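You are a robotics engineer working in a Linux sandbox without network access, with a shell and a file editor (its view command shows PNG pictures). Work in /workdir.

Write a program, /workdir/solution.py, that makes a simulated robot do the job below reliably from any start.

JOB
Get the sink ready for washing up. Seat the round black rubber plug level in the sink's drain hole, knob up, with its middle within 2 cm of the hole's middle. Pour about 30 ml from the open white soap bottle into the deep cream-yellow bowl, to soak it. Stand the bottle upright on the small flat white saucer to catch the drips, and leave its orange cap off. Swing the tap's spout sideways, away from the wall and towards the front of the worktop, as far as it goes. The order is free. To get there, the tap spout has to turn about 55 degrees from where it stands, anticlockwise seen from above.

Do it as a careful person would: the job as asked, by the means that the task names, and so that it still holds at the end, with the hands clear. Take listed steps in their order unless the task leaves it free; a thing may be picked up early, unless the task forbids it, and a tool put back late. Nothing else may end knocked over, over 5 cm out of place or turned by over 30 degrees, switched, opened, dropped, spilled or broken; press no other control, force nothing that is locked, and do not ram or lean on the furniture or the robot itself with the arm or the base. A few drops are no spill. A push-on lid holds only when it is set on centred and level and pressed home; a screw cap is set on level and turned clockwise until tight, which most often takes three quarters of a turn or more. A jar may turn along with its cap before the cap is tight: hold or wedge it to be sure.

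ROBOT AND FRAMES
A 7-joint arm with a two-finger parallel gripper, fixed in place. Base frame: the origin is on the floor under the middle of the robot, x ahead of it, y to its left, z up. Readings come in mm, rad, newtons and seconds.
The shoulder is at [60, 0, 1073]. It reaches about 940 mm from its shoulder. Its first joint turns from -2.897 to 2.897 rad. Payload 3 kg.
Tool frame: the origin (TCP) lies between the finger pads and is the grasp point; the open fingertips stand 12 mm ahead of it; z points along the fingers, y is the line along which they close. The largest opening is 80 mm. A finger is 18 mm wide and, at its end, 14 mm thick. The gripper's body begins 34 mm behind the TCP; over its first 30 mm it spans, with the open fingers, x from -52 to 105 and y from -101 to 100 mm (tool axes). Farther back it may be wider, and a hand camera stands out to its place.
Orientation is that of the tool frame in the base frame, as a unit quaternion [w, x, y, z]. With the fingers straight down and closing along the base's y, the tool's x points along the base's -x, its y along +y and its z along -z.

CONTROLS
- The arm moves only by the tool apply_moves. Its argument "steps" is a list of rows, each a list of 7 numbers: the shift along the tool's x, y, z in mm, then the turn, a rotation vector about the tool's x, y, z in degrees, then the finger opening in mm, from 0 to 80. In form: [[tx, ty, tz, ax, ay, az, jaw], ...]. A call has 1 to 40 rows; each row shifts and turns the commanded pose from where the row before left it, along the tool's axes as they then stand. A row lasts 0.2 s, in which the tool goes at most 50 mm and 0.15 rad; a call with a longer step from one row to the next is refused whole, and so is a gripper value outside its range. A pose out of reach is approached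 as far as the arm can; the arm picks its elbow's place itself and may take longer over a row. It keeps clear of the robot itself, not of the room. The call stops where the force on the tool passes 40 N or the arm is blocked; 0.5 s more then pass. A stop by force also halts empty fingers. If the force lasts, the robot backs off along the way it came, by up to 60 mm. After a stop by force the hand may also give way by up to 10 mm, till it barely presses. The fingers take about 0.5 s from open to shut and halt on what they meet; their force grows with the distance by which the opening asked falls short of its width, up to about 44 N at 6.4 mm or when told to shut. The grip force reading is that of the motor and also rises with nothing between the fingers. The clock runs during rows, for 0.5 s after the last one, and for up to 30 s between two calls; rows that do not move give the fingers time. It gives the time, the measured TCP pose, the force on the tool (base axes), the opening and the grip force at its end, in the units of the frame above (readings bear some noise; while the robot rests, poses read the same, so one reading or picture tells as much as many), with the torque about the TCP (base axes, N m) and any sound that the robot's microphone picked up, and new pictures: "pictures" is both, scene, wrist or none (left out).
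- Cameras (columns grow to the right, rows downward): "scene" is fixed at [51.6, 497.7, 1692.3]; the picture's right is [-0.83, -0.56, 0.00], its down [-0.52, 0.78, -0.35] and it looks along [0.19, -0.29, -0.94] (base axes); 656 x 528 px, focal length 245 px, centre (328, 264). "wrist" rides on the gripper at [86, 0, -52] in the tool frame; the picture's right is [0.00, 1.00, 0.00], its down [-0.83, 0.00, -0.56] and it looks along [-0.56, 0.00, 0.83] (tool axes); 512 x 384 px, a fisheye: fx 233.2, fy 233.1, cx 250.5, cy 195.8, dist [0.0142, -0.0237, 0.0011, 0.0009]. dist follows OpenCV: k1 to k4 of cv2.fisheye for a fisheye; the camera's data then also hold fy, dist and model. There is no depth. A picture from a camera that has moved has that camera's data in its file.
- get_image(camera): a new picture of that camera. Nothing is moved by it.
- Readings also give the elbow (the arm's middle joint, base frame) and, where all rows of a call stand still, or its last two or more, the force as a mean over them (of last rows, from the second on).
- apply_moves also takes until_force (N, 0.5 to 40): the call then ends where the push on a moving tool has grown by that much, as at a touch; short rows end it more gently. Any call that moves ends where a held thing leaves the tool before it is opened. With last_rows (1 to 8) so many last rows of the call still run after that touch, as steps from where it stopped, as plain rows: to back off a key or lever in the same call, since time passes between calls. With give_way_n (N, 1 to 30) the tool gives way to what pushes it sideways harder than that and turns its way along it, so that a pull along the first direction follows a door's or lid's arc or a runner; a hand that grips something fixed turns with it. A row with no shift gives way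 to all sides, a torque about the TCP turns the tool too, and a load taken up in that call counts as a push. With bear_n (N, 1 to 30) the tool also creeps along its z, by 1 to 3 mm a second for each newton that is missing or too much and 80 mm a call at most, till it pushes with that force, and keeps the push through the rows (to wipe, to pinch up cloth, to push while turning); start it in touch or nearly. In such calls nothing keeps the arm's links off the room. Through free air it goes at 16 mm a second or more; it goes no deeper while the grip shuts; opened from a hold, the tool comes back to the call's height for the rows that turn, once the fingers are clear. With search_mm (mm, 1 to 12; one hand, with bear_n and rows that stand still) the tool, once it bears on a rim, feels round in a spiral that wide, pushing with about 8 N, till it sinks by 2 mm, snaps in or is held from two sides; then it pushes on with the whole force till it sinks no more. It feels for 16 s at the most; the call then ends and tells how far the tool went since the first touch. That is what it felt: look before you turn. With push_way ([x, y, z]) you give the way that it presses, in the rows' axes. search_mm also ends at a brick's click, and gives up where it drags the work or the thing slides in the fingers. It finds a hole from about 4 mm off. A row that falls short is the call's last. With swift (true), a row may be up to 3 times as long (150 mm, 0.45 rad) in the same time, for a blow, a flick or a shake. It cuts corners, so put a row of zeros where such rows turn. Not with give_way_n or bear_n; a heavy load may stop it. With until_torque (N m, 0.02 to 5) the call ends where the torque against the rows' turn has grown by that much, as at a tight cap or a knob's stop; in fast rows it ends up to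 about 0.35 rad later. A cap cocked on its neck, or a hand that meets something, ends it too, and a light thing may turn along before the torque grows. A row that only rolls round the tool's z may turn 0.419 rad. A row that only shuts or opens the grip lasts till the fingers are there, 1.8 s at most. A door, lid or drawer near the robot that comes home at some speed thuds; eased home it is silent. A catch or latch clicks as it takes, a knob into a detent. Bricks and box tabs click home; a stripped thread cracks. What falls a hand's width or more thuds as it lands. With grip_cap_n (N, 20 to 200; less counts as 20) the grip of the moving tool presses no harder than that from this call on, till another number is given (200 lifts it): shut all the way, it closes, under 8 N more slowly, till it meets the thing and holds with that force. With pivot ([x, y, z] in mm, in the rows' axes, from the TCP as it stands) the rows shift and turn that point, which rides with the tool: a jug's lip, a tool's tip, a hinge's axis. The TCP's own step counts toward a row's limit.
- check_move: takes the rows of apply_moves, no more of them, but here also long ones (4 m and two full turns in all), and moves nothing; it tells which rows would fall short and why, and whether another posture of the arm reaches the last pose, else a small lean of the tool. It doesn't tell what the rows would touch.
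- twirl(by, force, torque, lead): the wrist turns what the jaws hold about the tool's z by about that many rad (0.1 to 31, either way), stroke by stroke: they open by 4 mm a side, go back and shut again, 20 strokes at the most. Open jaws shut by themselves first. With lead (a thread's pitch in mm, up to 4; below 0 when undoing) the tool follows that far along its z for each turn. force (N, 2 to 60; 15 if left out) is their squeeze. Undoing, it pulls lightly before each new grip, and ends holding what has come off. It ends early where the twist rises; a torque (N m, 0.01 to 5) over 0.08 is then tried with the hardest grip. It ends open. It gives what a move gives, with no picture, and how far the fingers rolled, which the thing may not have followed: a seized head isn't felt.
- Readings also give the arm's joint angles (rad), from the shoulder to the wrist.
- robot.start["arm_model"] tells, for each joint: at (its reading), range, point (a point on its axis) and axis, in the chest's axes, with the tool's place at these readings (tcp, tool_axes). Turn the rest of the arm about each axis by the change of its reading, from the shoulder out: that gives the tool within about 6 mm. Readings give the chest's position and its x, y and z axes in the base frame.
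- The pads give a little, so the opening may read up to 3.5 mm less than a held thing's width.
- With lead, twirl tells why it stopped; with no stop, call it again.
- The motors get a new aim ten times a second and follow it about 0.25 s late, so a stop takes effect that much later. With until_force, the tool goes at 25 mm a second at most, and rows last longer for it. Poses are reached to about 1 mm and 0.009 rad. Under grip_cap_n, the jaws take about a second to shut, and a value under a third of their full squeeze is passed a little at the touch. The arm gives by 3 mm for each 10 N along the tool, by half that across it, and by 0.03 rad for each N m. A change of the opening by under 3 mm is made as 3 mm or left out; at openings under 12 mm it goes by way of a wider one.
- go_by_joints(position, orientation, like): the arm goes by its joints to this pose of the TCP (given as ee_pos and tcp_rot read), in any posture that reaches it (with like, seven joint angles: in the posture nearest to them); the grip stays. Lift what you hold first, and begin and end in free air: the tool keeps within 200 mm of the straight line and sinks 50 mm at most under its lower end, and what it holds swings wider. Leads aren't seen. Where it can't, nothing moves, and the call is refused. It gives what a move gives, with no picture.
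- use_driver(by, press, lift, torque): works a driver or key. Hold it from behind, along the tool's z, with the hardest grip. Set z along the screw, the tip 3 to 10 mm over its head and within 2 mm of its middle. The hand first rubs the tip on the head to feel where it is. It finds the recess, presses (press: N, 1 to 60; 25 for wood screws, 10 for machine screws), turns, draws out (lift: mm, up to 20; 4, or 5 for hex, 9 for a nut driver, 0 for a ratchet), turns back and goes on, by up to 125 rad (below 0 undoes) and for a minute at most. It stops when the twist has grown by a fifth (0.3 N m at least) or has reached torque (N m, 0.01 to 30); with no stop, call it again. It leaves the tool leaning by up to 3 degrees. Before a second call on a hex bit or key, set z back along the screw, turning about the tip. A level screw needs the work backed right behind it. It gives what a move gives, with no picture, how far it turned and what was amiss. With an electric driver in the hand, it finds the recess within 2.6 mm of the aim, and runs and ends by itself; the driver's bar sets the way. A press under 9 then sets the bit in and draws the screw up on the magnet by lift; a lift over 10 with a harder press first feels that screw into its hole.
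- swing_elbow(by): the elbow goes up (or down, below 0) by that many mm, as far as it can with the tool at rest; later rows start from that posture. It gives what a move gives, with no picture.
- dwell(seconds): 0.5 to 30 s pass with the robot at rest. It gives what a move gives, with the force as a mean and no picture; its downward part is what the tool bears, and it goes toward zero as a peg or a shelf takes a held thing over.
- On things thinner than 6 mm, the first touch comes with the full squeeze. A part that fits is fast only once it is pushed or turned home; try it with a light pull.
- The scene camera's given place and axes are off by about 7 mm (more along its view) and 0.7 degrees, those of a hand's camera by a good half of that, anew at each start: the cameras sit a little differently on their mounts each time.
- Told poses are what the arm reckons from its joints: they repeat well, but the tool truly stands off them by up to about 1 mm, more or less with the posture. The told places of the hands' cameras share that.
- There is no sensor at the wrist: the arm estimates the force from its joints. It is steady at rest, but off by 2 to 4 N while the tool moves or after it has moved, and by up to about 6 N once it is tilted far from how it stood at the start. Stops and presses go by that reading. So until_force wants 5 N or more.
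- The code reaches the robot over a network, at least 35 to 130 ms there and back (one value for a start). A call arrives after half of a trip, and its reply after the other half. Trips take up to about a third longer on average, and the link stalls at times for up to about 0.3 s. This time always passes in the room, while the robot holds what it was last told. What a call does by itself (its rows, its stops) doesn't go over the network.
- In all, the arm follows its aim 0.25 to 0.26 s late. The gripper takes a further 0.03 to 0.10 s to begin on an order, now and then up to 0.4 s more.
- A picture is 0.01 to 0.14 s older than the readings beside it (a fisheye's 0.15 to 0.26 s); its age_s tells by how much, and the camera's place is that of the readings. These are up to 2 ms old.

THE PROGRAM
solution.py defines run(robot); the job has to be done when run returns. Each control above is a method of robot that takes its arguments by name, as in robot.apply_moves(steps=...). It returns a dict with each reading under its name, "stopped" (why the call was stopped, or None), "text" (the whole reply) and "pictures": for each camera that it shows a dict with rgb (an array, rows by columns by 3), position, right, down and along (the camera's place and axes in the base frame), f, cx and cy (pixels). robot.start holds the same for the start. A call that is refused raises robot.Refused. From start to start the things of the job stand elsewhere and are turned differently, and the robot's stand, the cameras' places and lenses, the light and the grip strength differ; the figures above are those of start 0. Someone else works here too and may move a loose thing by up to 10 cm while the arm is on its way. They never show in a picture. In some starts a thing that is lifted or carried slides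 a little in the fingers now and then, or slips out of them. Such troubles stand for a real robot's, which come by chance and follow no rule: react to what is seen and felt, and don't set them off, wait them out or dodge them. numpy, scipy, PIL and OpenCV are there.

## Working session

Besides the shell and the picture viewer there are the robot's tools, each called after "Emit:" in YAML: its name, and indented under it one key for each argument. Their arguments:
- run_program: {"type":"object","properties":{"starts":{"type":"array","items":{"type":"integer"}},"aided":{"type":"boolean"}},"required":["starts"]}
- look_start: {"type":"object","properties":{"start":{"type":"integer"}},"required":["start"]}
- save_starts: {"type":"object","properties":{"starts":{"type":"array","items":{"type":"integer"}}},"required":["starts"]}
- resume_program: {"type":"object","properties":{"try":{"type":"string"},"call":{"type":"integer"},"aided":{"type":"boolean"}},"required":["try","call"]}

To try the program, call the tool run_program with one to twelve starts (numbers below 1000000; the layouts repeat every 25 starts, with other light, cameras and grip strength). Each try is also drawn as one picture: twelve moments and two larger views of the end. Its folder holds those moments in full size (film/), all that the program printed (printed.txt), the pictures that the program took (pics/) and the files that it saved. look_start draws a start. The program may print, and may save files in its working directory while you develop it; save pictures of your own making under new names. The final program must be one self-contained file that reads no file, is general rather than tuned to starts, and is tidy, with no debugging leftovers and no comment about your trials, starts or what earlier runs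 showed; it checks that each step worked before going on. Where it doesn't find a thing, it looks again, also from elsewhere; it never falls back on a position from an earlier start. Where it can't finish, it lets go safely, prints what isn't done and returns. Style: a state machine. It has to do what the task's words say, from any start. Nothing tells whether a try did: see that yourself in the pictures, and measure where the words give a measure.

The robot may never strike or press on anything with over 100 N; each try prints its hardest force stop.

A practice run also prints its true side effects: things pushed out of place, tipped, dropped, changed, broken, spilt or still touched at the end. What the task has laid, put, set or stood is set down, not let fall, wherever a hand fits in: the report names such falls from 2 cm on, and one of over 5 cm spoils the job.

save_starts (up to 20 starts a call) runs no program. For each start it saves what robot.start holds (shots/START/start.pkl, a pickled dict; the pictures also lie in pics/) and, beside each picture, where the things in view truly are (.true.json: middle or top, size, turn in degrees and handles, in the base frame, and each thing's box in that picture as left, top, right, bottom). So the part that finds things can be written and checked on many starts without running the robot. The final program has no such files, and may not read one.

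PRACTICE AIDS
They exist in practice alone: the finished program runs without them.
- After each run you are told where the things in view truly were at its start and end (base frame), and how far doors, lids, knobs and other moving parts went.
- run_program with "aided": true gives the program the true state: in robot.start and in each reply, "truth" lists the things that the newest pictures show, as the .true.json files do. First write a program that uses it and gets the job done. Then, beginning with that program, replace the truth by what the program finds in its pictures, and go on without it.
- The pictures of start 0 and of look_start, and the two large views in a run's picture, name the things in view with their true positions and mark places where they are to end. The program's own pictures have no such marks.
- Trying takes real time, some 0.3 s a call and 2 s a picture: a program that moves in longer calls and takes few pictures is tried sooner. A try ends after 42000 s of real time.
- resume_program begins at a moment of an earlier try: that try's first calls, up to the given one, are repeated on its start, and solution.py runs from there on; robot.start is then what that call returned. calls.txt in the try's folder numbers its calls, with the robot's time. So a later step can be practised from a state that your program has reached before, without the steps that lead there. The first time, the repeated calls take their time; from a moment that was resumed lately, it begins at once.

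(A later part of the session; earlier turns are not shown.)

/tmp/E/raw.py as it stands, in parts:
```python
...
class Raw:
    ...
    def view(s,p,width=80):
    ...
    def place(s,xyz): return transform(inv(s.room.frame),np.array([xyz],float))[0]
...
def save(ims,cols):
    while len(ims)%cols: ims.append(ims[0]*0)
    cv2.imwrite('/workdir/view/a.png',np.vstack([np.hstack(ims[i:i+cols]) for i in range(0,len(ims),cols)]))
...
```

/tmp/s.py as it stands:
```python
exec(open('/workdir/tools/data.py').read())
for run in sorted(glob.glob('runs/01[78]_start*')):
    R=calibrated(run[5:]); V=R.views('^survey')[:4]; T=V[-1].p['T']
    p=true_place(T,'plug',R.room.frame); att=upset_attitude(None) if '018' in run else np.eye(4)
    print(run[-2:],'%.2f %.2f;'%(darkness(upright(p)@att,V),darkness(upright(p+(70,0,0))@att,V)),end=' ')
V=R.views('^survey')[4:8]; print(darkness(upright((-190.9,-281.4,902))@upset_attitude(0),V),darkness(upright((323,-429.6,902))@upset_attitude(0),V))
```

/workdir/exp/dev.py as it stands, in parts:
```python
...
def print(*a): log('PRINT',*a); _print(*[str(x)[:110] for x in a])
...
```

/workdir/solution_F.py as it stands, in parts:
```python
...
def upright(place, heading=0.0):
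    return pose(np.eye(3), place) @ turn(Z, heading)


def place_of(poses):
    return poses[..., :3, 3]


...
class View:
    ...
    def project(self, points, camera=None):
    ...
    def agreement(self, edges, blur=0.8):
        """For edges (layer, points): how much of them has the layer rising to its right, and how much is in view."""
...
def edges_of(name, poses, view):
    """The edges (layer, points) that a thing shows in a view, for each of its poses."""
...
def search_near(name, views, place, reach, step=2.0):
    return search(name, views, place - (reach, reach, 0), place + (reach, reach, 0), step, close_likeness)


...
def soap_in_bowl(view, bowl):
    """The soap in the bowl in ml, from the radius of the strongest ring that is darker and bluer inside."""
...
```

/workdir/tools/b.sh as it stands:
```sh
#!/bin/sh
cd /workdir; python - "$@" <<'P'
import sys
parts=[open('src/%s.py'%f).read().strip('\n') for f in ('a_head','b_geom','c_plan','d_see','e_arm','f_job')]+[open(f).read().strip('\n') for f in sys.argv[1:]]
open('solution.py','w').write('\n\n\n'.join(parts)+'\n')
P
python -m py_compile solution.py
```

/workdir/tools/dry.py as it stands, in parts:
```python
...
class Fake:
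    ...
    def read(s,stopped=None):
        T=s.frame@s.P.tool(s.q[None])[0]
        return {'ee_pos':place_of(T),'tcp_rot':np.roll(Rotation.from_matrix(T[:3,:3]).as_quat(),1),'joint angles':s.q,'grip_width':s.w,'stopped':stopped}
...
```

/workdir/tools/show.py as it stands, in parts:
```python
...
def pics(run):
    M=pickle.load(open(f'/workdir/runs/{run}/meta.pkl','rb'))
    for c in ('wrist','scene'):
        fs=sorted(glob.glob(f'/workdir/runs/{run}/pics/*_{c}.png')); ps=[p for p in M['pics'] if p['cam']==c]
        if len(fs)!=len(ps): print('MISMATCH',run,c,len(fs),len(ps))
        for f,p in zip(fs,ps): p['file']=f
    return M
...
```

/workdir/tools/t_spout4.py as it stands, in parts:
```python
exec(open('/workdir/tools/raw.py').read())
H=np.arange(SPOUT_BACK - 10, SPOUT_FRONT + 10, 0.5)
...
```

Emit:
run_program:
  starts: [136,137,138,139,140,141,142,143,144,145,146,147]

```text
start 136: the program ran to its end; ended at 298 s after 215 calls; force stops 0; side effects: none; picture: runs/041_start136/film.png
truly, at the start (base frame, mm): sink plug middle [429.0, 313.0, 915.0], turned -64.0 degrees; kitchen sink bowl top [365.0, 608.0, 749.0], turned -135.0 degrees; dish soap bottle middle [715.0, 326.0, 996.0], turned -25.0 degrees; yellow cereal bowl middle [552.0, 231.0, 932.0], turned -41.0 degrees; saucer middle [897.0, -130.0, 912.0], turned -177.0 degrees; tap spout middle [536.0, 608.0, 1085.0], turned to 20.0 degrees (shut -10.0, open 75.0); kitchen tap lever middle [607.0, 537.0, 1000.0], turned to -0.0 degrees (shut 0.0, open 28.0)
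truly, at the end (base frame, mm): sink plug middle [366.0, 607.0, 776.0], turned -37.0 degrees; kitchen sink bowl top [365.0, 608.0, 749.0], turned -135.0 degrees; dish soap bottle middle [896.0, -128.0, 1002.0], turned -81.0 degrees; yellow cereal bowl middle [552.0, 231.0, 932.0], turned -41.0 degrees; saucer middle [897.0, -130.0, 912.0], turned -177.0 degrees; tap spout middle [569.0, 545.0, 1085.0], turned to 75.0 degrees (shut -10.0, open 75.0); kitchen tap lever middle [607.0, 537.0, 1000.0], turned to -0.0 degrees (shut 0.0, open 28.0); lid middle [820.0, 354.0, 910.0], turned -135.0 degrees
truly, parts that move: tap spout turns from -10 (shut) to 75 (open) degrees: 20 at the start, 19.8 to 75 on the way, 75 at the end; kitchen tap lever turns from 0 (shut) to 28 (open) degrees: -0 at the start, -0 to -0 on the way, -0 at the end; kettle lid turns from 0 (shut) to 80 (open) degrees: -0 at the start, -0 to -0 on the way, -0 at the end; hob power key slides from 0 (shut) to 2 (open) mm: -0 at the start, -0 to -0 on the way, -0 at the end; hob minus key slides from 0 (shut) to 2 (open) mm: -0 at the start, -0 to -0 on the way, -0 at the end; hob plus key slides from 0 (shut) to 2 (open) mm: -0 at the start, -0 to -0 on the way, -0 at the end; kettle switch turns from 0 (shut) to 14 (open) degrees: 0 at the start, 0 to 0 on the way, 0 at the end; dishwasher program dial turns from 0 (shut) to 240 (open) degrees: 0 at the start, 0 to 0 on the way, 0 at the end
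Poured about 30 ml.
All done.

start 137: the program ran to its end; ended at 322 s after 230 calls; force stops 0; side effects: none; picture: runs/041_start137/film.png
truly, at the start (base frame, mm): sink plug middle [477.0, 385.0, 915.0], turned -94.0 degrees; kitchen sink bowl top [294.0, 537.0, 749.0], turned -135.0 degrees; dish soap bottle middle [641.0, 457.0, 996.0], turned -121.0 degrees; yellow cereal bowl middle [546.0, 156.0, 932.0], turned -125.0 degrees; saucer middle [891.0, -148.0, 912.0], turned -35.0 degrees; tap spout middle [465.0, 537.0, 1085.0], turned to 20.0 degrees (shut -10.0, open 75.0); kitchen tap lever middle [536.0, 466.0, 1000.0], turned to -0.0 degrees (shut 0.0, open 28.0); sink wall cupboard flap middle [335.0, 526.0, 1719.0], turned to 0.0 degrees (shut 0.0, open 88.0)
truly, at the end (base frame, mm): sink plug middle [295.0, 537.0, 777.0], turned -139.0 degrees; kitchen sink bowl top [294.0, 537.0, 749.0], turned -135.0 degrees; dish soap bottle middle [891.0, -146.0, 1002.0], turned 164.0 degrees; yellow cereal bowl middle [546.0, 156.0, 932.0], turned -125.0 degrees; saucer middle [891.0, -148.0, 912.0], turned -35.0 degrees; tap spout middle [498.0, 474.0, 1085.0], turned to 75.0 degrees (shut -10.0, open 75.0); kitchen tap lever middle [536.0, 466.0, 1000.0], turned to -0.0 degrees (shut 0.0, open 28.0); lid middle [750.0, 283.0, 910.0], turned -135.0 degrees
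truly, parts that move: tap spout turns from -10 (shut) to 75 (open) degrees: 20 at the start, 19.7 to 75 on the way, 75 at the end; kitchen tap lever turns from 0 (shut) to 28 (open) degrees: -0 at the start, -0 to -0 on the way, -0 at the end; sink wall cupboard flap turns from 0 (shut) to 88 (open) degrees: 0 at the start, 0 to 0 on the way, 0 at the end; kettle lid turns from 0 (shut) to 80 (open) degrees: -0 at the start, -0 to -0 on the way, -0 at the end; kettle switch turns from 0 (shut) to 14 (open) degrees: 0 at the start, 0 to 0 on the way, 0 at the end; hob power key slides from 0 (shut) to 2 (open) mm: -0 at the start, -0 to -0 on the way, -0 at the end; hob minus key slides from 0 (shut) to 2 (open) mm: -0 at the start, -0 to -0 on the way, -0 at the end; hob plus key slides from 0 (shut) to 2 (open) mm: -0 at the start, -0 to -0 on the way, -0 at the end
Poured about 32 ml.
All done.

start 138: the program ran to its end; ended at 358 s after 256 calls; force stops 0; side effects: none; picture: runs/041_start138/film.png
truly, at the start (base frame, mm): sink plug middle [619.0, 413.0, 915.0], turned 170.0 degrees; kitchen sink bowl top [294.0, 608.0, 749.0], turned -135.0 degrees; dish soap bottle middle [494.0, 461.0, 996.0], turned -128.0 degrees; yellow cereal bowl middle [549.0, 269.0, 932.0], turned 43.0 degrees; saucer middle [650.0, 32.0, 912.0], turned -33.0 degrees; tap spout middle [465.0, 608.0, 1085.0], turned to 20.0 degrees (shut -10.0, open 75.0); kitchen tap lever middle [536.0, 537.0, 1000.0], turned to -0.0 degrees (shut 0.0, open 28.0); sink wall cupboard flap middle [335.0, 596.0, 1719.0], turned to 0.0 degrees (shut 0.0, open 88.0)
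truly, at the end (base frame, mm): sink plug middle [295.0, 608.0, 776.0], turned 4.0 degrees; kitchen sink bowl top [294.0, 608.0, 749.0], turned -135.0 degrees; dish soap bottle middle [652.0, 36.0, 1002.0], turned 177.0 degrees; yellow cereal bowl middle [549.0, 269.0, 932.0], turned 43.0 degrees; saucer middle [650.0, 32.0, 912.0], turned -33.0 degrees; tap spout middle [498.0, 545.0, 1085.0], turned to 75.0 degrees (shut -10.0, open 75.0); kitchen tap lever middle [536.0, 537.0, 1000.0], turned to -0.0 degrees (shut 0.0, open 28.0); lid middle [750.0, 354.0, 910.0], turned -135.0 degrees
truly, parts that move: tap spout turns from -10 (shut) to 75 (open) degrees: 20 at the start, 20 to 75 on the way, 75 at the end; kitchen tap lever turns from 0 (shut) to 28 (open) degrees: -0 at the start, -0 to -0 on the way, -0 at the end; sink wall cupboard flap turns from 0 (shut) to 88 (open) degrees: 0 at the start, 0 to 0 on the way, 0 at the end; dishwasher program dial turns from 0 (shut) to 240 (open) degrees: 0 at the start, 0 to 0 on the way, 0 at the end; kettle lid turns from 0 (shut) to 80 (open) degrees: -0 at the start, -0 to -0 on the way, -0 at the end; kettle switch turns from 0 (shut) to 14 (open) degrees: 0 at the start, 0 to 0 on the way, 0 at the end; sink cupboard door turns from 0 (shut) to 95 (open) degrees: 0 at the start, 0 to 0 on the way, 0 at the end
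Poured about 31 ml.
All done.

start 139: the program ran to its end; ended at 307 s after 215 calls; force stops 0; side effects: none; picture: runs/041_start139/film.png
truly, at the start (base frame, mm): sink plug middle [409.0, 221.0, 915.0], turned 52.0 degrees; kitchen sink bowl top [294.0, 537.0, 749.0], turned -135.0 degrees; dish soap bottle middle [634.0, 278.0, 996.0], turned 106.0 degrees; yellow cereal bowl middle [536.0, 132.0, 932.0], turned -128.0 degrees; saucer middle [763.0, -70.0, 912.0], turned -80.0 degrees; tap spout middle [465.0, 537.0, 1085.0], turned to 20.0 degrees (shut -10.0, open 75.0); sink wall cupboard flap middle [335.0, 526.0, 1719.0], turned to 0.0 degrees (shut 0.0, open 88.0); kitchen tap lever middle [536.0, 466.0, 1000.0], turned to -0.0 degrees (shut 0.0, open 28.0)
truly, at the end (base frame, mm): sink plug middle [294.0, 537.0, 776.0], turned 90.0 degrees; kitchen sink bowl top [294.0, 537.0, 749.0], turned -135.0 degrees; dish soap bottle middle [761.0, -68.0, 1002.0], turned 68.0 degrees; yellow cereal bowl middle [536.0, 132.0, 932.0], turned -128.0 degrees; saucer middle [763.0, -70.0, 912.0], turned -80.0 degrees; tap spout middle [498.0, 474.0, 1085.0], turned to 75.0 degrees (shut -10.0, open 75.0); kitchen tap lever middle [536.0, 466.0, 1000.0], turned to -0.0 degrees (shut 0.0, open 28.0); lid middle [750.0, 283.0, 910.0], turned -135.0 degrees
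truly, parts that move: tap spout turns from -10 (shut) to 75 (open) degrees: 20 at the start, 19.9 to 75 on the way, 75 at the end; sink wall cupboard flap turns from 0 (shut) to 88 (open) degrees: 0 at the start, 0 to 0 on the way, 0 at the end; kitchen tap lever turns from 0 (shut) to 28 (open) degrees: -0 at the start, -0 to -0 on the way, -0 at the end; kettle lid turns from 0 (shut) to 80 (open) degrees: -0 at the start, -0 to -0 on the way, -0 at the end; kettle switch turns from 0 (shut) to 14 (open) degrees: 0 at the start, 0 to 0 on the way, 0 at the end; dishwasher program dial turns from 0 (shut) to 240 (open) degrees: 0 at the start, 0 to 0 on the way, 0 at the end; hob power key slides from 0 (shut) to 2 (open) mm: -0 at the start, -0 to -0 on the way, -0 at the end; sink cupboard door turns from 0 (shut) to 95 (open) degrees: 0 at the start, 0 to 0 on the way, 0 at the end
Poured about 28 ml.
All done.

start 140: the program ran to its end; ended at 367 s after 248 calls; force stops 0; side effects: none; picture: runs/041_start140/film.png
truly, at the start (base frame, mm): sink plug middle [567.0, 310.0, 915.0], turned -82.0 degrees; kitchen sink bowl top [400.0, 502.0, 749.0], turned -135.0 degrees; dish soap bottle middle [663.0, 245.0, 996.0], turned 116.0 degrees; yellow cereal bowl middle [646.0, 46.0, 932.0], turned -45.0 degrees; saucer middle [771.0, -146.0, 912.0], turned 75.0 degrees; tap spout middle [571.0, 502.0, 1085.0], turned to 20.0 degrees (shut -10.0, open 75.0)
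truly, at the end (base frame, mm): sink plug middle [400.0, 503.0, 776.0], turned 44.0 degrees; kitchen sink bowl top [400.0, 502.0, 749.0], turned -135.0 degrees; dish soap bottle middle [768.0, -143.0, 1002.0], turned 54.0 degrees; yellow cereal bowl middle [646.0, 46.0, 932.0], turned -45.0 degrees; saucer middle [771.0, -146.0, 912.0], turned 75.0 degrees; tap spout middle [604.0, 439.0, 1085.0], turned to 75.0 degrees (shut -10.0, open 75.0); kitchen tap lever middle [642.0, 431.0, 1000.0], turned to -0.0 degrees (shut 0.0, open 28.0); lid middle [856.0, 248.0, 910.0], turned -135.0 degrees
truly, parts that move: tap spout turns from -10 (shut) to 75 (open) degrees: 20 at the start, 20 to 75 on the way, 75 at the end; kitchen tap lever turns from 0 (shut) to 28 (open) degrees: -0 at the start, -0 to -0 on the way, -0 at the end; kettle lid turns from 0 (shut) to 80 (open) degrees: -0 at the start, -0 to -0 on the way, -0 at the end; kettle switch turns from 0 (shut) to 14 (open) degrees: 0 at the start, 0 to 0 on the way, 0 at the end; dishwasher program dial turns from 0 (shut) to 240 (open) degrees: 0 at the start, 0 to 0 on the way, 0 at the end
Poured about 31 ml.
Once more: the plug has been moved.
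All done.

start 141: the program ran to its end; ended at 312 s after 224 calls; force stops 0; side effects: none; picture: runs/041_start141/film.png
truly, at the start (base frame, mm): sink plug middle [620.0, -153.0, 915.0], turned -101.0 degrees; kitchen sink bowl top [638.0, 72.0, 749.0], turned -180.0 degrees; dish soap bottle middle [756.0, -366.0, 996.0], turned 178.0 degrees; yellow cereal bowl middle [528.0, -416.0, 932.0], turned 63.0 degrees; saucer middle [493.0, -615.0, 912.0], turned -36.0 degrees; tap spout middle [759.0, -49.0, 1085.0], turned to 20.0 degrees (shut -10.0, open 75.0)
truly, at the end (base frame, mm): sink plug middle [638.0, 72.0, 777.0], turned -108.0 degrees; kitchen sink bowl top [638.0, 72.0, 749.0], turned -180.0 degrees; dish soap bottle middle [493.0, -616.0, 1002.0], turned 149.0 degrees; yellow cereal bowl middle [528.0, -416.0, 932.0], turned 63.0 degrees; saucer middle [493.0, -615.0, 912.0], turned -36.0 degrees; tap spout middle [737.0, -117.0, 1085.0], turned to 75.0 degrees (shut -10.0, open 75.0); kitchen tap lever middle [758.0, -150.0, 1000.0], turned to -0.0 degrees (shut 0.0, open 28.0); lid middle [780.0, -430.0, 910.0], turned -180.0 degrees
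truly, parts that move: tap spout turns from -10 (shut) to 75 (open) degrees: 20 at the start, 20 to 75 on the way, 75 at the end; kitchen tap lever turns from 0 (shut) to 28 (open) degrees: -0 at the start, -0 to -0 on the way, -0 at the end; kettle lid turns from 0 (shut) to 80 (open) degrees: -0 at the start, -0 to -0 on the way, -0 at the end; kettle switch turns from 0 (shut) to 14 (open) degrees: 0 at the start, 0 to 0 on the way, 0 at the end; dishwasher program dial turns from 0 (shut) to 240 (open) degrees: 0 at the start, 0 to 0 on the way, 0 at the end; sink cupboard door turns from 0 (shut) to 95 (open) degrees: 0 at the start, 0 to 0 on the way, 0 at the end
Poured about 31 ml.
All done.

start 142: the program ran to its end; ended at 331 s after 251 calls; force stops 0; side effects: none; picture: runs/041_start142/film.png
truly, at the start (base frame, mm): sink plug middle [537.0, 161.0, 915.0], turned 173.0 degrees; kitchen sink bowl top [588.0, 472.0, 749.0], turned -180.0 degrees; dish soap bottle middle [662.0, 117.0, 996.0], turned 30.0 degrees; yellow cereal bowl middle [524.0, -6.0, 932.0], turned 96.0 degrees; saucer middle [517.0, -386.0, 912.0], turned -26.0 degrees; tap spout middle [709.0, 351.0, 1085.0], turned to 20.0 degrees (shut -10.0, open 75.0)
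truly, at the end (base frame, mm): sink plug middle [587.0, 472.0, 777.0], turned -179.0 degrees; kitchen sink bowl top [588.0, 472.0, 749.0], turned -180.0 degrees; dish soap bottle middle [515.0, -385.0, 1002.0], turned -15.0 degrees; yellow cereal bowl middle [524.0, -6.0, 932.0], turned 96.0 degrees; saucer middle [517.0, -386.0, 912.0], turned -27.0 degrees; tap spout middle [687.0, 283.0, 1085.0], turned to 75.0 degrees (shut -10.0, open 75.0); kitchen tap lever middle [708.0, 250.0, 1000.0], turned to -0.0 degrees (shut 0.0, open 28.0); lid middle [730.0, -30.0, 910.0], turned -180.0 degrees
truly, parts that move: tap spout turns from -10 (shut) to 75 (open) degrees: 20 at the start, 19.9 to 75 on the way, 75 at the end; kitchen tap lever turns from 0 (shut) to 28 (open) degrees: -0 at the start, -0 to -0 on the way, -0 at the end; kettle lid turns from 0 (shut) to 80 (open) degrees: -0 at the start, -0 to -0 on the way, -0 at the end; kettle switch turns from 0 (shut) to 14 (open) degrees: 0 at the start, 0 to 0 on the way, 0 at the end; dishwasher program dial turns from 0 (shut) to 240 (open) degrees: 0 at the start, 0 to 0 on the way, 0 at the end
Poured about 28 ml.
Once more: the plug has been moved.
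All done.

start 143: the program ran to its end; ended at 323 s after 240 calls; force stops 0; side effects: none; picture: runs/041_start143/film.png
truly, at the start (base frame, mm): sink plug middle [340.0, 387.0, 915.0], turned 99.0 degrees; kitchen sink bowl top [223.0, 608.0, 749.0], turned -135.0 degrees; dish soap bottle middle [641.0, 258.0, 996.0], turned 28.0 degrees; yellow cereal bowl middle [463.0, 214.0, 932.0], turned -60.0 degrees; saucer middle [795.0, -86.0, 912.0], turned 62.0 degrees; tap spout middle [395.0, 608.0, 1085.0], turned to 20.0 degrees (shut -10.0, open 75.0)
truly, at the end (base frame, mm): sink plug middle [223.0, 607.0, 776.0], turned 124.0 degrees; kitchen sink bowl top [223.0, 608.0, 749.0], turned -135.0 degrees; dish soap bottle middle [793.0, -85.0, 1002.0], turned -16.0 degrees; yellow cereal bowl middle [463.0, 214.0, 932.0], turned -60.0 degrees; saucer middle [795.0, -86.0, 912.0], turned 62.0 degrees; tap spout middle [427.0, 545.0, 1085.0], turned to 75.0 degrees (shut -10.0, open 75.0); kitchen tap lever middle [465.0, 537.0, 1000.0], turned to -0.0 degrees (shut 0.0, open 28.0); lid middle [679.0, 354.0, 910.0], turned -135.0 degrees
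truly, parts that move: tap spout turns from -10 (shut) to 75 (open) degrees: 20 at the start, 20 to 75 on the way, 75 at the end; kitchen tap lever turns from 0 (shut) to 28 (open) degrees: -0 at the start, -0 to -0 on the way, -0 at the end; kettle lid turns from 0 (shut) to 80 (open) degrees: -0 at the start, -0 to -0 on the way, -0 at the end; kettle switch turns from 0 (shut) to 14 (open) degrees: 0 at the start, 0 to 0 on the way, 0 at the end; sink cupboard door turns from 0 (shut) to 95 (open) degrees: 0 at the start, 0 to 0 on the way, 0 at the end
Poured about 28 ml.
Once more: the plug has been moved.
All done.

start 144: the program ran to its end; ended at 414 s after 273 calls; force stops 0; side effects: none; picture: runs/041_start144/film.png
truly, at the start (base frame, mm): sink plug middle [435.0, 499.0, 915.0], turned -69.0 degrees; kitchen sink bowl top [82.0, 750.0, 749.0], turned -135.0 degrees; dish soap bottle middle [496.0, 408.0, 996.0], turned -160.0 degrees; yellow cereal bowl middle [367.0, 319.0, 932.0], turned -90.0 degrees; saucer middle [657.0, 151.0, 912.0], turned -127.0 degrees; tap spout middle [253.0, 749.0, 1085.0], turned to 20.0 degrees (shut -10.0, open 75.0)
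truly, at the end (base frame, mm): sink plug middle [81.0, 749.0, 776.0], turned 180.0 degrees; kitchen sink bowl top [82.0, 750.0, 749.0], turned -135.0 degrees; yellow cereal bowl middle [367.0, 319.0, 932.0], turned -90.0 degrees; tap spout middle [286.0, 686.0, 1085.0], turned to 75.0 degrees (shut -10.0, open 75.0); kitchen tap lever middle [324.0, 678.0, 1000.0], turned to -0.0 degrees (shut 0.0, open 28.0); lid middle [537.0, 495.0, 910.0], turned -135.0 degrees
truly, parts that move: tap spout turns from -10 (shut) to 75 (open) degrees: 20 at the start, 19.3 to 75 on the way, 75 at the end; kitchen tap lever turns from 0 (shut) to 28 (open) degrees: -0 at the start, -0 to -0 on the way, -0 at the end; kettle switch turns from 0 (shut) to 14 (open) degrees: 0 at the start, 0 to 0 on the way, 0 at the end; kettle lid turns from 0 (shut) to 80 (open) degrees: -0 at the start, -0 to -0 on the way, -0 at the end
grasp: the bottle has slid down in the fingers
Poured about 32 ml.
All done.

start 145: the program ran to its end; ended at 348 s after 261 calls; force stops 0; side effects: none; picture: runs/041_start145/film.png
truly, at the start (base frame, mm): sink plug middle [428.0, 494.0, 915.0], turned -126.0 degrees; kitchen sink bowl top [294.0, 679.0, 749.0], turned -135.0 degrees; dish soap bottle middle [602.0, 626.0, 996.0], turned 163.0 degrees; yellow cereal bowl middle [631.0, 352.0, 932.0], turned 56.0 degrees; saucer middle [803.0, 134.0, 912.0], turned -37.0 degrees; tap spout middle [465.0, 678.0, 1085.0], turned to 20.0 degrees (shut -10.0, open 75.0)
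truly, at the end (base frame, mm): sink plug middle [294.0, 679.0, 777.0], turned -134.0 degrees; kitchen sink bowl top [294.0, 679.0, 749.0], turned -135.0 degrees; yellow cereal bowl middle [631.0, 352.0, 932.0], turned 56.0 degrees; saucer middle [803.0, 134.0, 912.0], turned -37.0 degrees; tap spout middle [498.0, 615.0, 1085.0], turned to 75.0 degrees (shut -10.0, open 75.0); kitchen tap lever middle [536.0, 607.0, 1000.0], turned to -0.0 degrees (shut 0.0, open 28.0); lid middle [749.0, 424.0, 910.0], turned -135.0 degrees
truly, parts that move: tap spout turns from -10 (shut) to 75 (open) degrees: 20 at the start, 19.8 to 75 on the way, 75 at the end; kitchen tap lever turns from 0 (shut) to 28 (open) degrees: -0 at the start, -0 to -0 on the way, -0 at the end; kettle lid turns from 0 (shut) to 80 (open) degrees: -0 at the start, -0 to -0 on the way, -0 at the end; kettle switch turns from 0 (shut) to 14 (open) degrees: 0 at the start, 0 to 0 on the way, 0 at the end
Poured about 29 ml.
All done.

start 146: the program ran to its end; ended at 445 s after 273 calls; force stops 0; side effects: none; picture: runs/041_start146/film.png
truly, at the start (base frame, mm): sink plug middle [376.0, 280.0, 915.0], turned 129.0 degrees; kitchen sink bowl top [223.0, 608.0, 749.0], turned -135.0 degrees; dish soap bottle middle [584.0, 413.0, 996.0], turned 130.0 degrees; yellow cereal bowl middle [496.0, 153.0, 932.0], turned 139.0 degrees; saucer middle [762.0, -45.0, 912.0], turned 99.0 degrees; tap spout middle [395.0, 608.0, 1085.0], turned to 20.0 degrees (shut -10.0, open 75.0); sink wall cupboard flap middle [265.0, 596.0, 1719.0], turned to 0.0 degrees (shut 0.0, open 88.0); kitchen tap lever middle [465.0, 537.0, 1000.0], turned to -0.0 degrees (shut 0.0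, open 28.0)
truly, at the end (base frame, mm): sink plug middle [225.0, 607.0, 776.0], turned 27.0 degrees; kitchen sink bowl top [223.0, 608.0, 749.0], turned -135.0 degrees; dish soap bottle middle [763.0, -41.0, 1002.0], turned 90.0 degrees; yellow cereal bowl middle [496.0, 153.0, 932.0], turned 139.0 degrees; saucer middle [762.0, -45.0, 912.0], turned 99.0 degrees; tap spout middle [427.0, 545.0, 1085.0], turned to 75.0 degrees (shut -10.0, open 75.0); kitchen tap lever middle [465.0, 537.0, 1000.0], turned to -0.0 degrees (shut 0.0, open 28.0); lid middle [679.0, 354.0, 910.0], turned -135.0 degrees
truly, parts that move: tap spout turns from -10 (shut) to 75 (open) degrees: 20 at the start, 20 to 75 on the way, 75 at the end; sink wall cupboard flap turns from 0 (shut) to 88 (open) degrees: 0 at the start, 0 to 0 on the way, 0 at the end; kitchen tap lever turns from 0 (shut) to 28 (open) degrees: -0 at the start, -0 to -0 on the way, -0 at the end; kettle lid turns from 0 (shut) to 80 (open) degrees: -0 at the start, -0 to -0 on the way, -0 at the end; kettle switch turns from 0 (shut) to 14 (open) degrees: 0 at the start, 0 to 0 on the way, 0 at the end; dishwasher program dial turns from 0 (shut) to 240 (open) degrees: 0 at the start, 0 to 0 on the way, 0 at the end; sink cupboard door turns from 0 (shut) to 95 (open) degrees: 0 at the start, 0 to 0 on the way, 0 at the end
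Poured about 31 ml.
seat_plug: stopped in row 38: the held thing left the tool; the commanded pose is now the measured one
All done.

start 147: the program ran to its end; ended at 332 s after 231 calls; force stops 0; side effects: none; picture: runs/041_start147/film.png
truly, at the start (base frame, mm): sink plug middle [515.0, 426.0, 915.0], turned 43.0 degrees; kitchen sink bowl top [223.0, 608.0, 749.0], turned -135.0 degrees; dish soap bottle middle [587.0, 492.0, 996.0], turned 38.0 degrees; yellow cereal bowl middle [505.0, 146.0, 932.0], turned -130.0 degrees; saucer middle [800.0, -34.0, 912.0], turned -180.0 degrees; tap spout middle [395.0, 608.0, 1085.0], turned to 20.0 degrees (shut -10.0, open 75.0)
truly, at the end (base frame, mm): sink plug middle [224.0, 608.0, 776.0], turned -62.0 degrees; kitchen sink bowl top [223.0, 608.0, 749.0], turned -135.0 degrees; dish soap bottle middle [799.0, -32.0, 1002.0], turned 0.0 degrees; yellow cereal bowl middle [505.0, 146.0, 932.0], turned -130.0 degrees; saucer middle [800.0, -34.0, 912.0], turned -180.0 degrees; tap spout middle [427.0, 545.0, 1085.0], turned to 75.0 degrees (shut -10.0, open 75.0); kitchen tap lever middle [465.0, 537.0, 1000.0], turned to -0.0 degrees (shut 0.0, open 28.0); lid middle [679.0, 354.0, 910.0], turned -135.0 degrees
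truly, parts that move: tap spout turns from -10 (shut) to 75 (open) degrees: 20 at the start, 19.4 to 75 on the way, 75 at the end; kitchen tap lever turns from 0 (shut) to 28 (open) degrees: -0 at the start, -0 to -0 on the way, -0 at the end; kettle lid turns from 0 (shut) to 80 (open) degrees: -0 at the start, -0 to -0 on the way, -0 at the end; kettle switch turns from 0 (shut) to 14 (open) degrees: 0 at the start, 0 to 0 on the way, 0 at the end; sink cupboard door turns from 0 (shut) to 95 (open) degrees: 0 at the start, 0 to 0 on the way, 0 at the end
Poured about 31 ml.
All done.
```

```bash
cd /workdir; ls runs/041_start144/film runs/041_start144/pics | tail -32 | tr '\n' ' '; ls runs/041_start144/film
```

```text
235_wrist.json 235_wrist.png 238_wrist.json 238_wrist.png 241_wrist.json 241_wrist.png 245_wrist.json 245_wrist.png 251_wrist.json 251_wrist.png 254_wrist.json 254_wrist.png 258_wrist.json 258_wrist.png 261_wrist.json 261_wrist.png 264_wrist.json 264_wrist.png 267_wrist.json 267_wrist.png 273_wrist.json 273_wrist.png 277_wrist.json 277_wrist.png 297_wrist.json 297_wrist.png 302_wrist.json 302_wrist.png 306_wrist.json 306_wrist.png 308_scene.json 308_scene.png 00_0s.png
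01_30s.png
02_44s.png
03_70s.png
04_100s.png
05_130s.png
06_152s.png
07_197s.png
08_245s.png
09_308s.png
10_362s.png
11_414s.png
```

View /workdir/runs/041_start144/film.png

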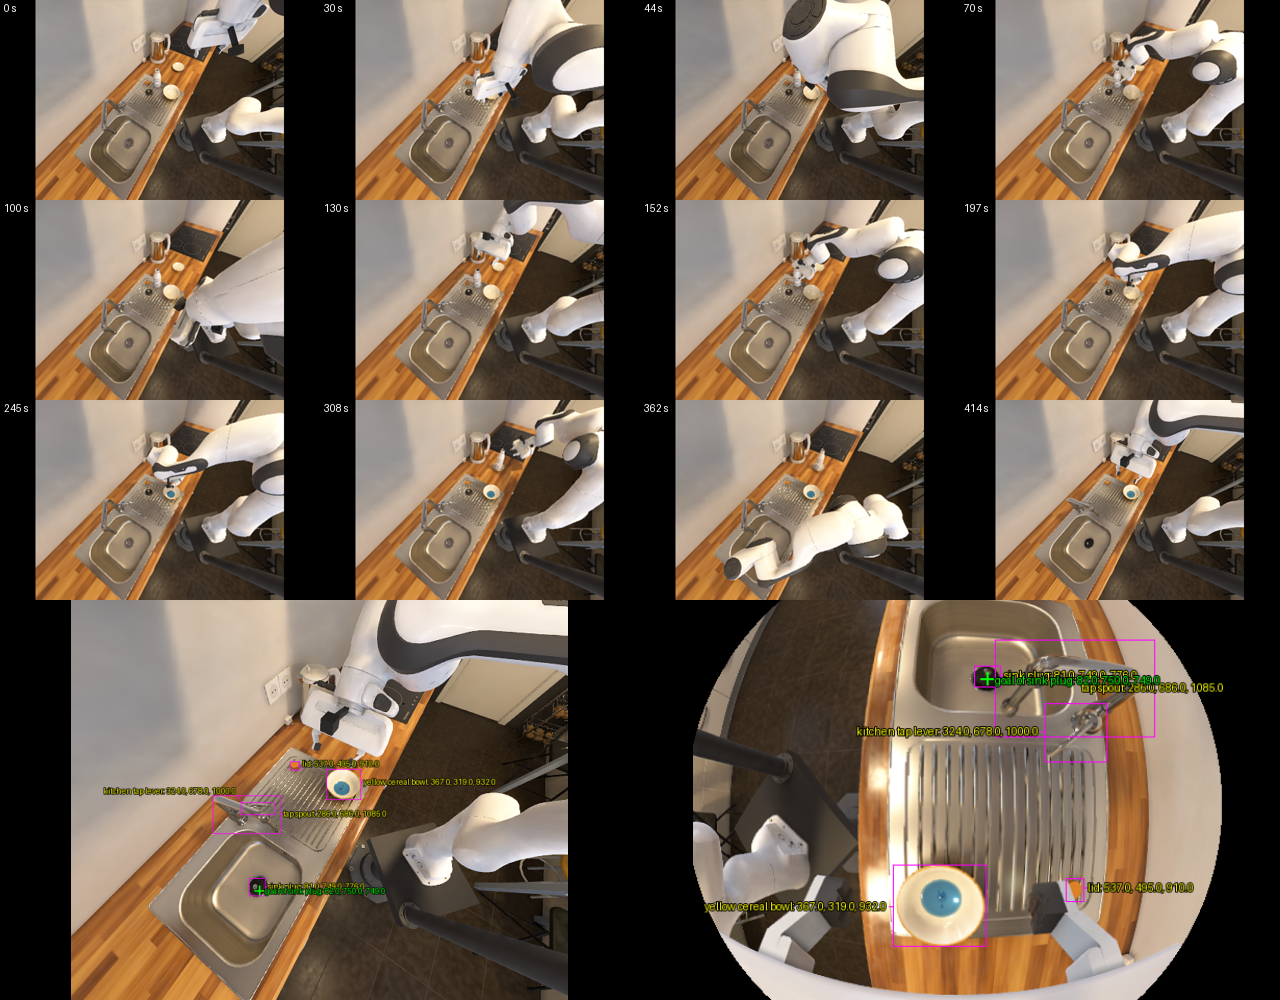

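View /workdir/runs/041_start145/film.png

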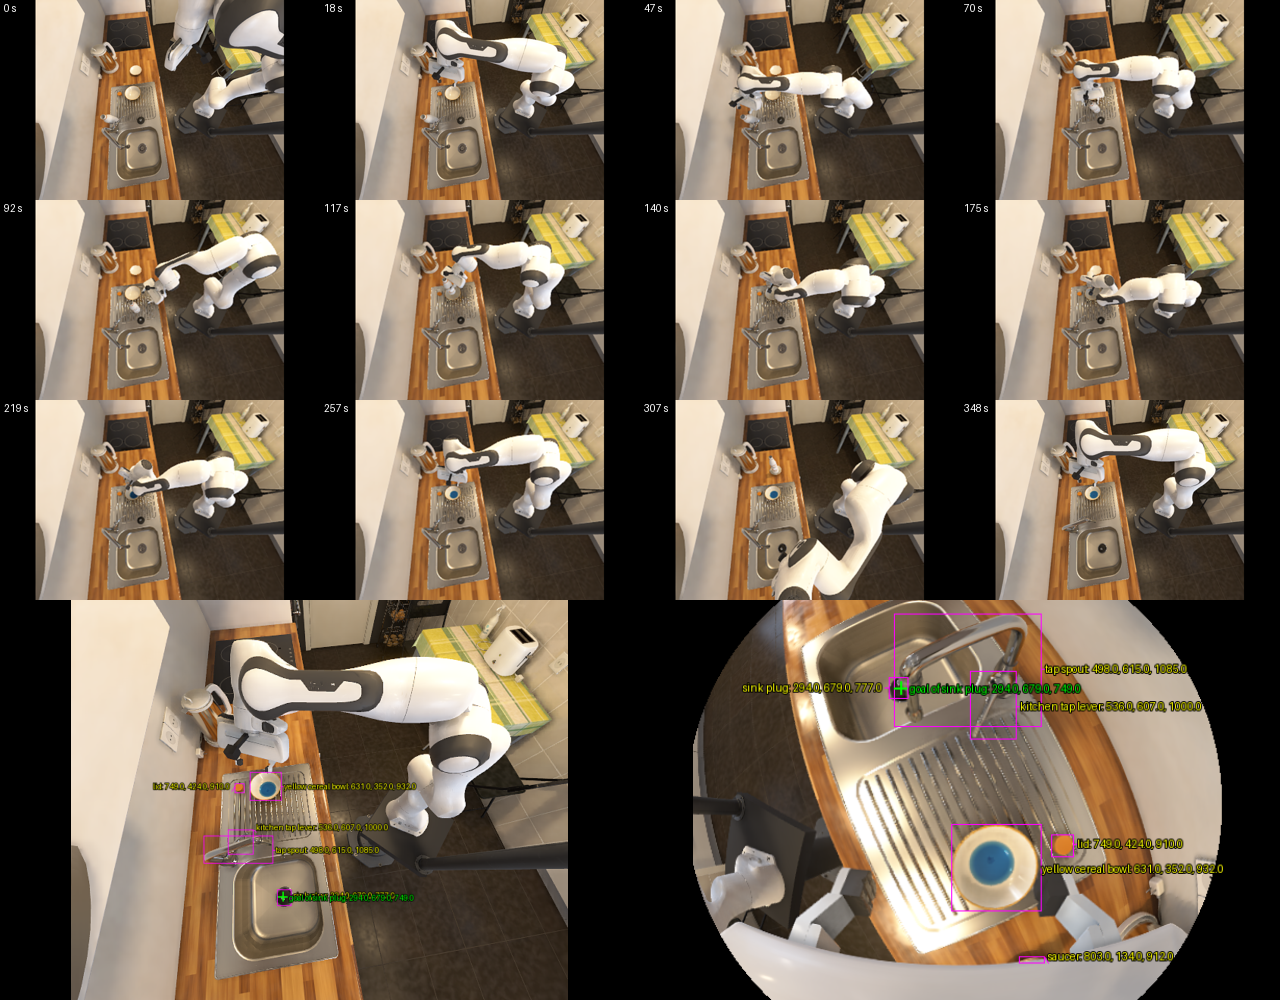

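```bash
cd /workdir && export OMP_NUM_THREADS=1 OPENBLAS_NUM_THREADS=1 && cat > /tmp/end.py <<'P'
exec(open('/workdir/tools/raw.py').read())
S={136:((365,608),-135,(552,231),(897,-130)),137:((294,537),-135,(546,156),(891,-148)),138:((294,608),-135,(549,269),(650,32)),139:((294,537),-135,(536,132),(763,-70)),140:((400,502),-135,(646,46),(771,-146)),141:((638,72),-180,(528,-416),(493,-615)),142:((588,472),-180,(524,-6),(517,-386)),143:((223,608),-135,(463,214),(795,-86)),144:((82,750),-135,(367,319),(657,151)),145:((294,679),-135,(631,352),(803,134)),146:((223,608),-135,(496,153),(762,-45)),147:((223,608),-135,(505,146),(800,-34))}
def crop(v,p,size,label):
    c=v.project(np.array([p],float))[0]; im=cv2.resize(cv2.getRectSubPix(v.lens['rgb'][...,::-1].copy(),(size,size),tuple(map(float,c))),(180,180),interpolation=cv2.INTER_CUBIC); cv2.putText(im,label,(3,14),0,.5,(0,255,0),1); return im
A,B=[],[]
for s,(xy,yaw,bowl,saucer) in S.items():
    R=Raw(f'041_start{s}',xy,yaw); V=[R.view(p) for p in R.pics[-4:]]; b=R.place((*bowl,902)); c=R.place((*saucer,908))
    p,f=search_near('bottle',V,c,30); v=max(V[:3],key=lambda v:v.agreement(edges_of('bowl',upright(b),v))[0]-norm(place_of(v.camera)[:2]-b[:2])/600); bb=search_near('bowl',[v],b,8,1)[0]
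    print(s,'bottle off saucer centre %.0f mm (fit %.2f)'%(norm((p-c)[:2]),f),'soap %.0f ml'%soap_in_bowl(v,bb))
    A.append(crop(V[1],c+70*Z,150,str(s))); B.append(crop(v,bb+30*Z,110,str(s)))
save(A[:6]+B[:6]+A[6:]+B[6:],6)
P
python /tmp/end.py
```

```text
136 bottle off saucer centre 3 mm (fit 0.43) soap 23 ml
137 bottle off saucer centre 4 mm (fit 0.30) soap 13 ml
138 bottle off saucer centre 7 mm (fit 0.49) soap 14 ml
139 bottle off saucer centre 4 mm (fit 0.51) soap 20 ml
140 bottle off saucer centre 6 mm (fit 0.31) soap 14 ml
141 bottle off saucer centre 1 mm (fit 0.59) soap 23 ml
142 bottle off saucer centre 3 mm (fit 0.36) soap 14 ml
143 bottle off saucer centre 3 mm (fit 0.36) soap 0 ml
144 bottle off saucer centre 5 mm (fit 0.23) soap 10 ml
145 bottle off saucer centre 6 mm (fit 0.35) soap 23 ml
146 bottle off saucer centre 4 mm (fit 0.51) soap 20 ml
147 bottle off saucer centre 5 mm (fit 0.31) soap 15 ml
```

View /workdir/view/a.png

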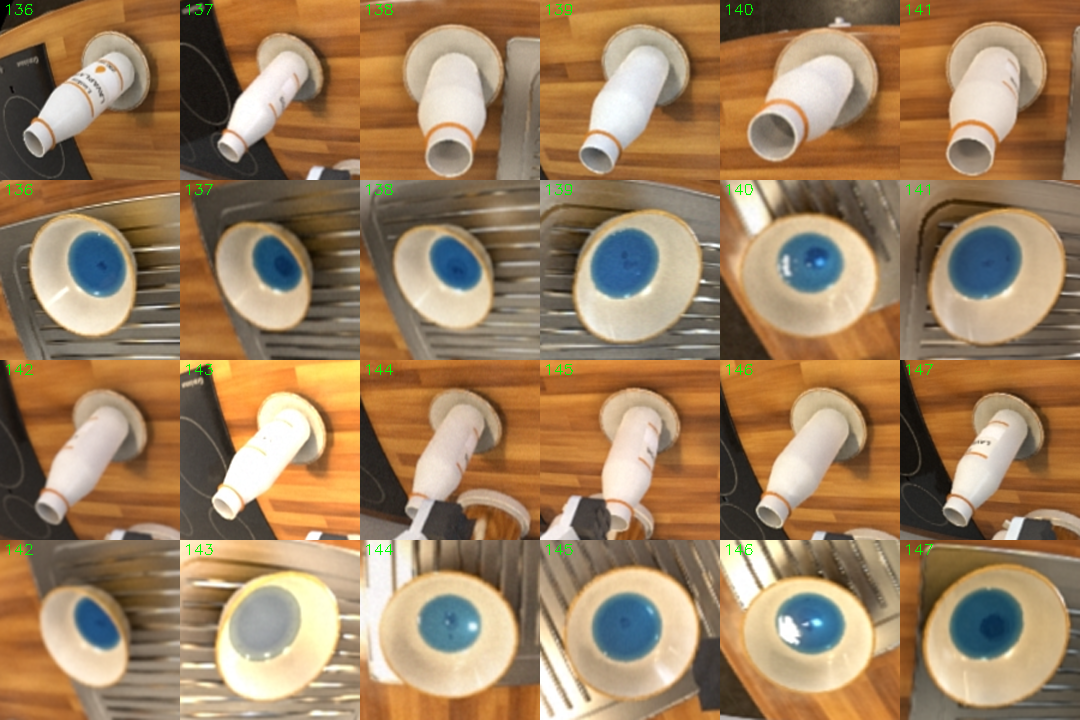

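```bash
cd /workdir; cat exp/x_level.py tools/t_level.py; ls runs | awk -F_ '{print $1}' | uniq -c | tr '\n' ' '; for r in 016 017 020 021 022 023 024; do for d in runs/${r}_start*; do [ -f $d/log.txt ] && echo $d $(grep -c level $d/log.txt) $(ls $d/pics 2>/dev/null | wc -l); done; done | tr '\n' ';'
```

```text
def level(job,tag):
    arm,P=job.arm,job.planner; b=job.things['bottle']; cam=np.array([87.4,0.5,-52.6])
    def at(h,dz,dx=0): R=turn(Z,h)@lean(45,180); return pose(R[...,:3,:3],b+(188+dz)*Z-R[...,:3,:3]@cam)@shift(y=dx)
    keys=stack([at(HEADINGS,150),at(HEADINGS,35)]); q,w=P.postures(keys[:,0],8); cost,_=P.follow(q,interpolate(keys[w],30,15),80,'bottle',lenient=False); cost+=norm((q-arm.joints)*P.EFFORT,axis=1)
    if not np.isfinite(cost).any() or cost.min()>15: log('NO LEVEL'); return
    k=cost.argmin(); h=HEADINGS[w[k]]; arm.grip(80); SPY.tag=tag; arm.travel(q[k])
    for dz,dx in ((90,0),(35,0),(35,-5),(35,5)):
        arm.go([at(h,dz,dx)],20); SPY.tag=tag+' %d'%dz; v=arm.look()
        if dz>50: job.refind('bottle',[v],130); b=job.things['bottle']
    arm.go([at(h,150)])
_choose=Job.choose; DONE=[]
def choose(self):
    if not DONE and 'bottle' in self.things: DONE.append(1); level(self,'levelA')
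    return _choose(self)
Job.choose=choose
def after(job):
    job.goal=None
    if 'bottle' in job.things: level(job,'levelB')
exec(open('/workdir/tools/data.py').read())
from scipy.optimize import minimize
def level(v,b,Rr=28.5):
    v.clear[:]=1
    def score(P,blur): return sum(v.agreement([(l,P)],blur)[0] for l in ('red','warm'))/2
    x,y,z=combinations(np.arange(-12,12.1,1.5),np.arange(-12,12.1,1.5),np.arange(45,108,2.))
    c=b+vectors(x,y,z); s=score(c[:,None]+circle(Rr,0,48),1.2); c=c[s.argmax()]
    ring=circle(Rr,0,120)
    d=fit_edges(lambda d:[(v,l,v.project(c+d+ring)) for l in ('warm',)],np.array([5,5,9.]),(3,2,2))
    e=fit_edges(lambda d:[(v,l,v.project(c+d+ring)) for l in ('red',)],np.array([5,5,9.]),(3,2,2))
    return (c+d-b)[2],(c+e-b)[2],s.max()
if __name__=='__main__':
  out={}
  for run in sys.argv[1:]:
    R=calibrated(run); res=[]
    for tag in 'AB':
        V=R.views(f'^level{tag} (35) wrist')
        rows=np.array([level(v,true_place(v.p['T'],'bottle',R.room.frame)) for v in V]); res.append(np.median(rows,0))
        print(run,tag,rows[:,0],rows[:,1],(rows[:,2]*100).round())
    out[run]=(res[0]-res[1])[:2]*np.pi*28.5**2/1000; print('   ml',out[run])
      1 003       1 004       1 005       1 006       1 007      12 008       1 009       2 010       1 011       6 012       6 013       8 014       1 015      12 016      12 017       1 018       1 019      12 020      12 021      12 022       3 023       1 024      12 025       4 026       2 027      12 028      12 034       5 035       8 036       6 037       8 038      12 039       6 040      12 041 runs/016_start1 22 0;runs/016_start10 23 0;runs/016_start11 22 0;runs/016_start12 23 0;runs/016_start2 23 0;runs/016_start3 23 0;runs/016_start4 23 0;runs/016_start5 22 0;runs/016_start6 26 0;runs/016_start7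 22 0;runs/016_start8 22 0;runs/016_start9 22 0;runs/017_start1 23 0;runs/017_start11 23 0;runs/017_start13 23 0;runs/017_start14 24 0;runs/017_start16 24 0;runs/017_start19 24 0;runs/017_start20 25 0;runs/017_start22 24 0;runs/017_start23 24 0;runs/017_start24 24 0;runs/017_start4 25 0;runs/017_start5 24 0;runs/020_start25 0 0;runs/020_start27 0 0;runs/020_start28 0 0;runs/020_start31 0 0;runs/020_start32 0 0;runs/020_start33 0 0;runs/020_start34 1 0;runs/020_start35 0 0;runs/020_start37 0 0;runs/020_start40 0 0;runs/020_start42 0 0;runs/020_start44 0 0;runs/021_start26 0 0;runs/021_start29 0 0;runs/021_start30 0 0;runs/021_start33 0 0;runs/021_start34 0 0;runs/021_start35 0 0;runs/021_start36 0 0;runs/021_start38 0 0;runs/021_start39 0 0;runs/021_start41 0 0;runs/021_start43 0 0;runs/021_start44 0 0;runs/022_start35 1 0;runs/022_start36 0 0;runs/022_start39 0 0;runs/022_start45 0 0;runs/022_start46 0 0;runs/022_start47 0 0;runs/022_start48 0 0;runs/022_start49 0 0;runs/022_start50 0 0;runs/022_start51 0 0;runs/022_start52 0 0;runs/022_start53 0 0;runs/023_start35 23 0;runs/023_start36 23 0;runs/023_start39 23 0;
```

```bash
cd /workdir && echo "def before(job): job.order=['soap','bottle']" > exp/x_soap.py && tools/b.sh exp/dev.py exp/x_level.py exp/x_soap.py
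```

```text
(no output)
```

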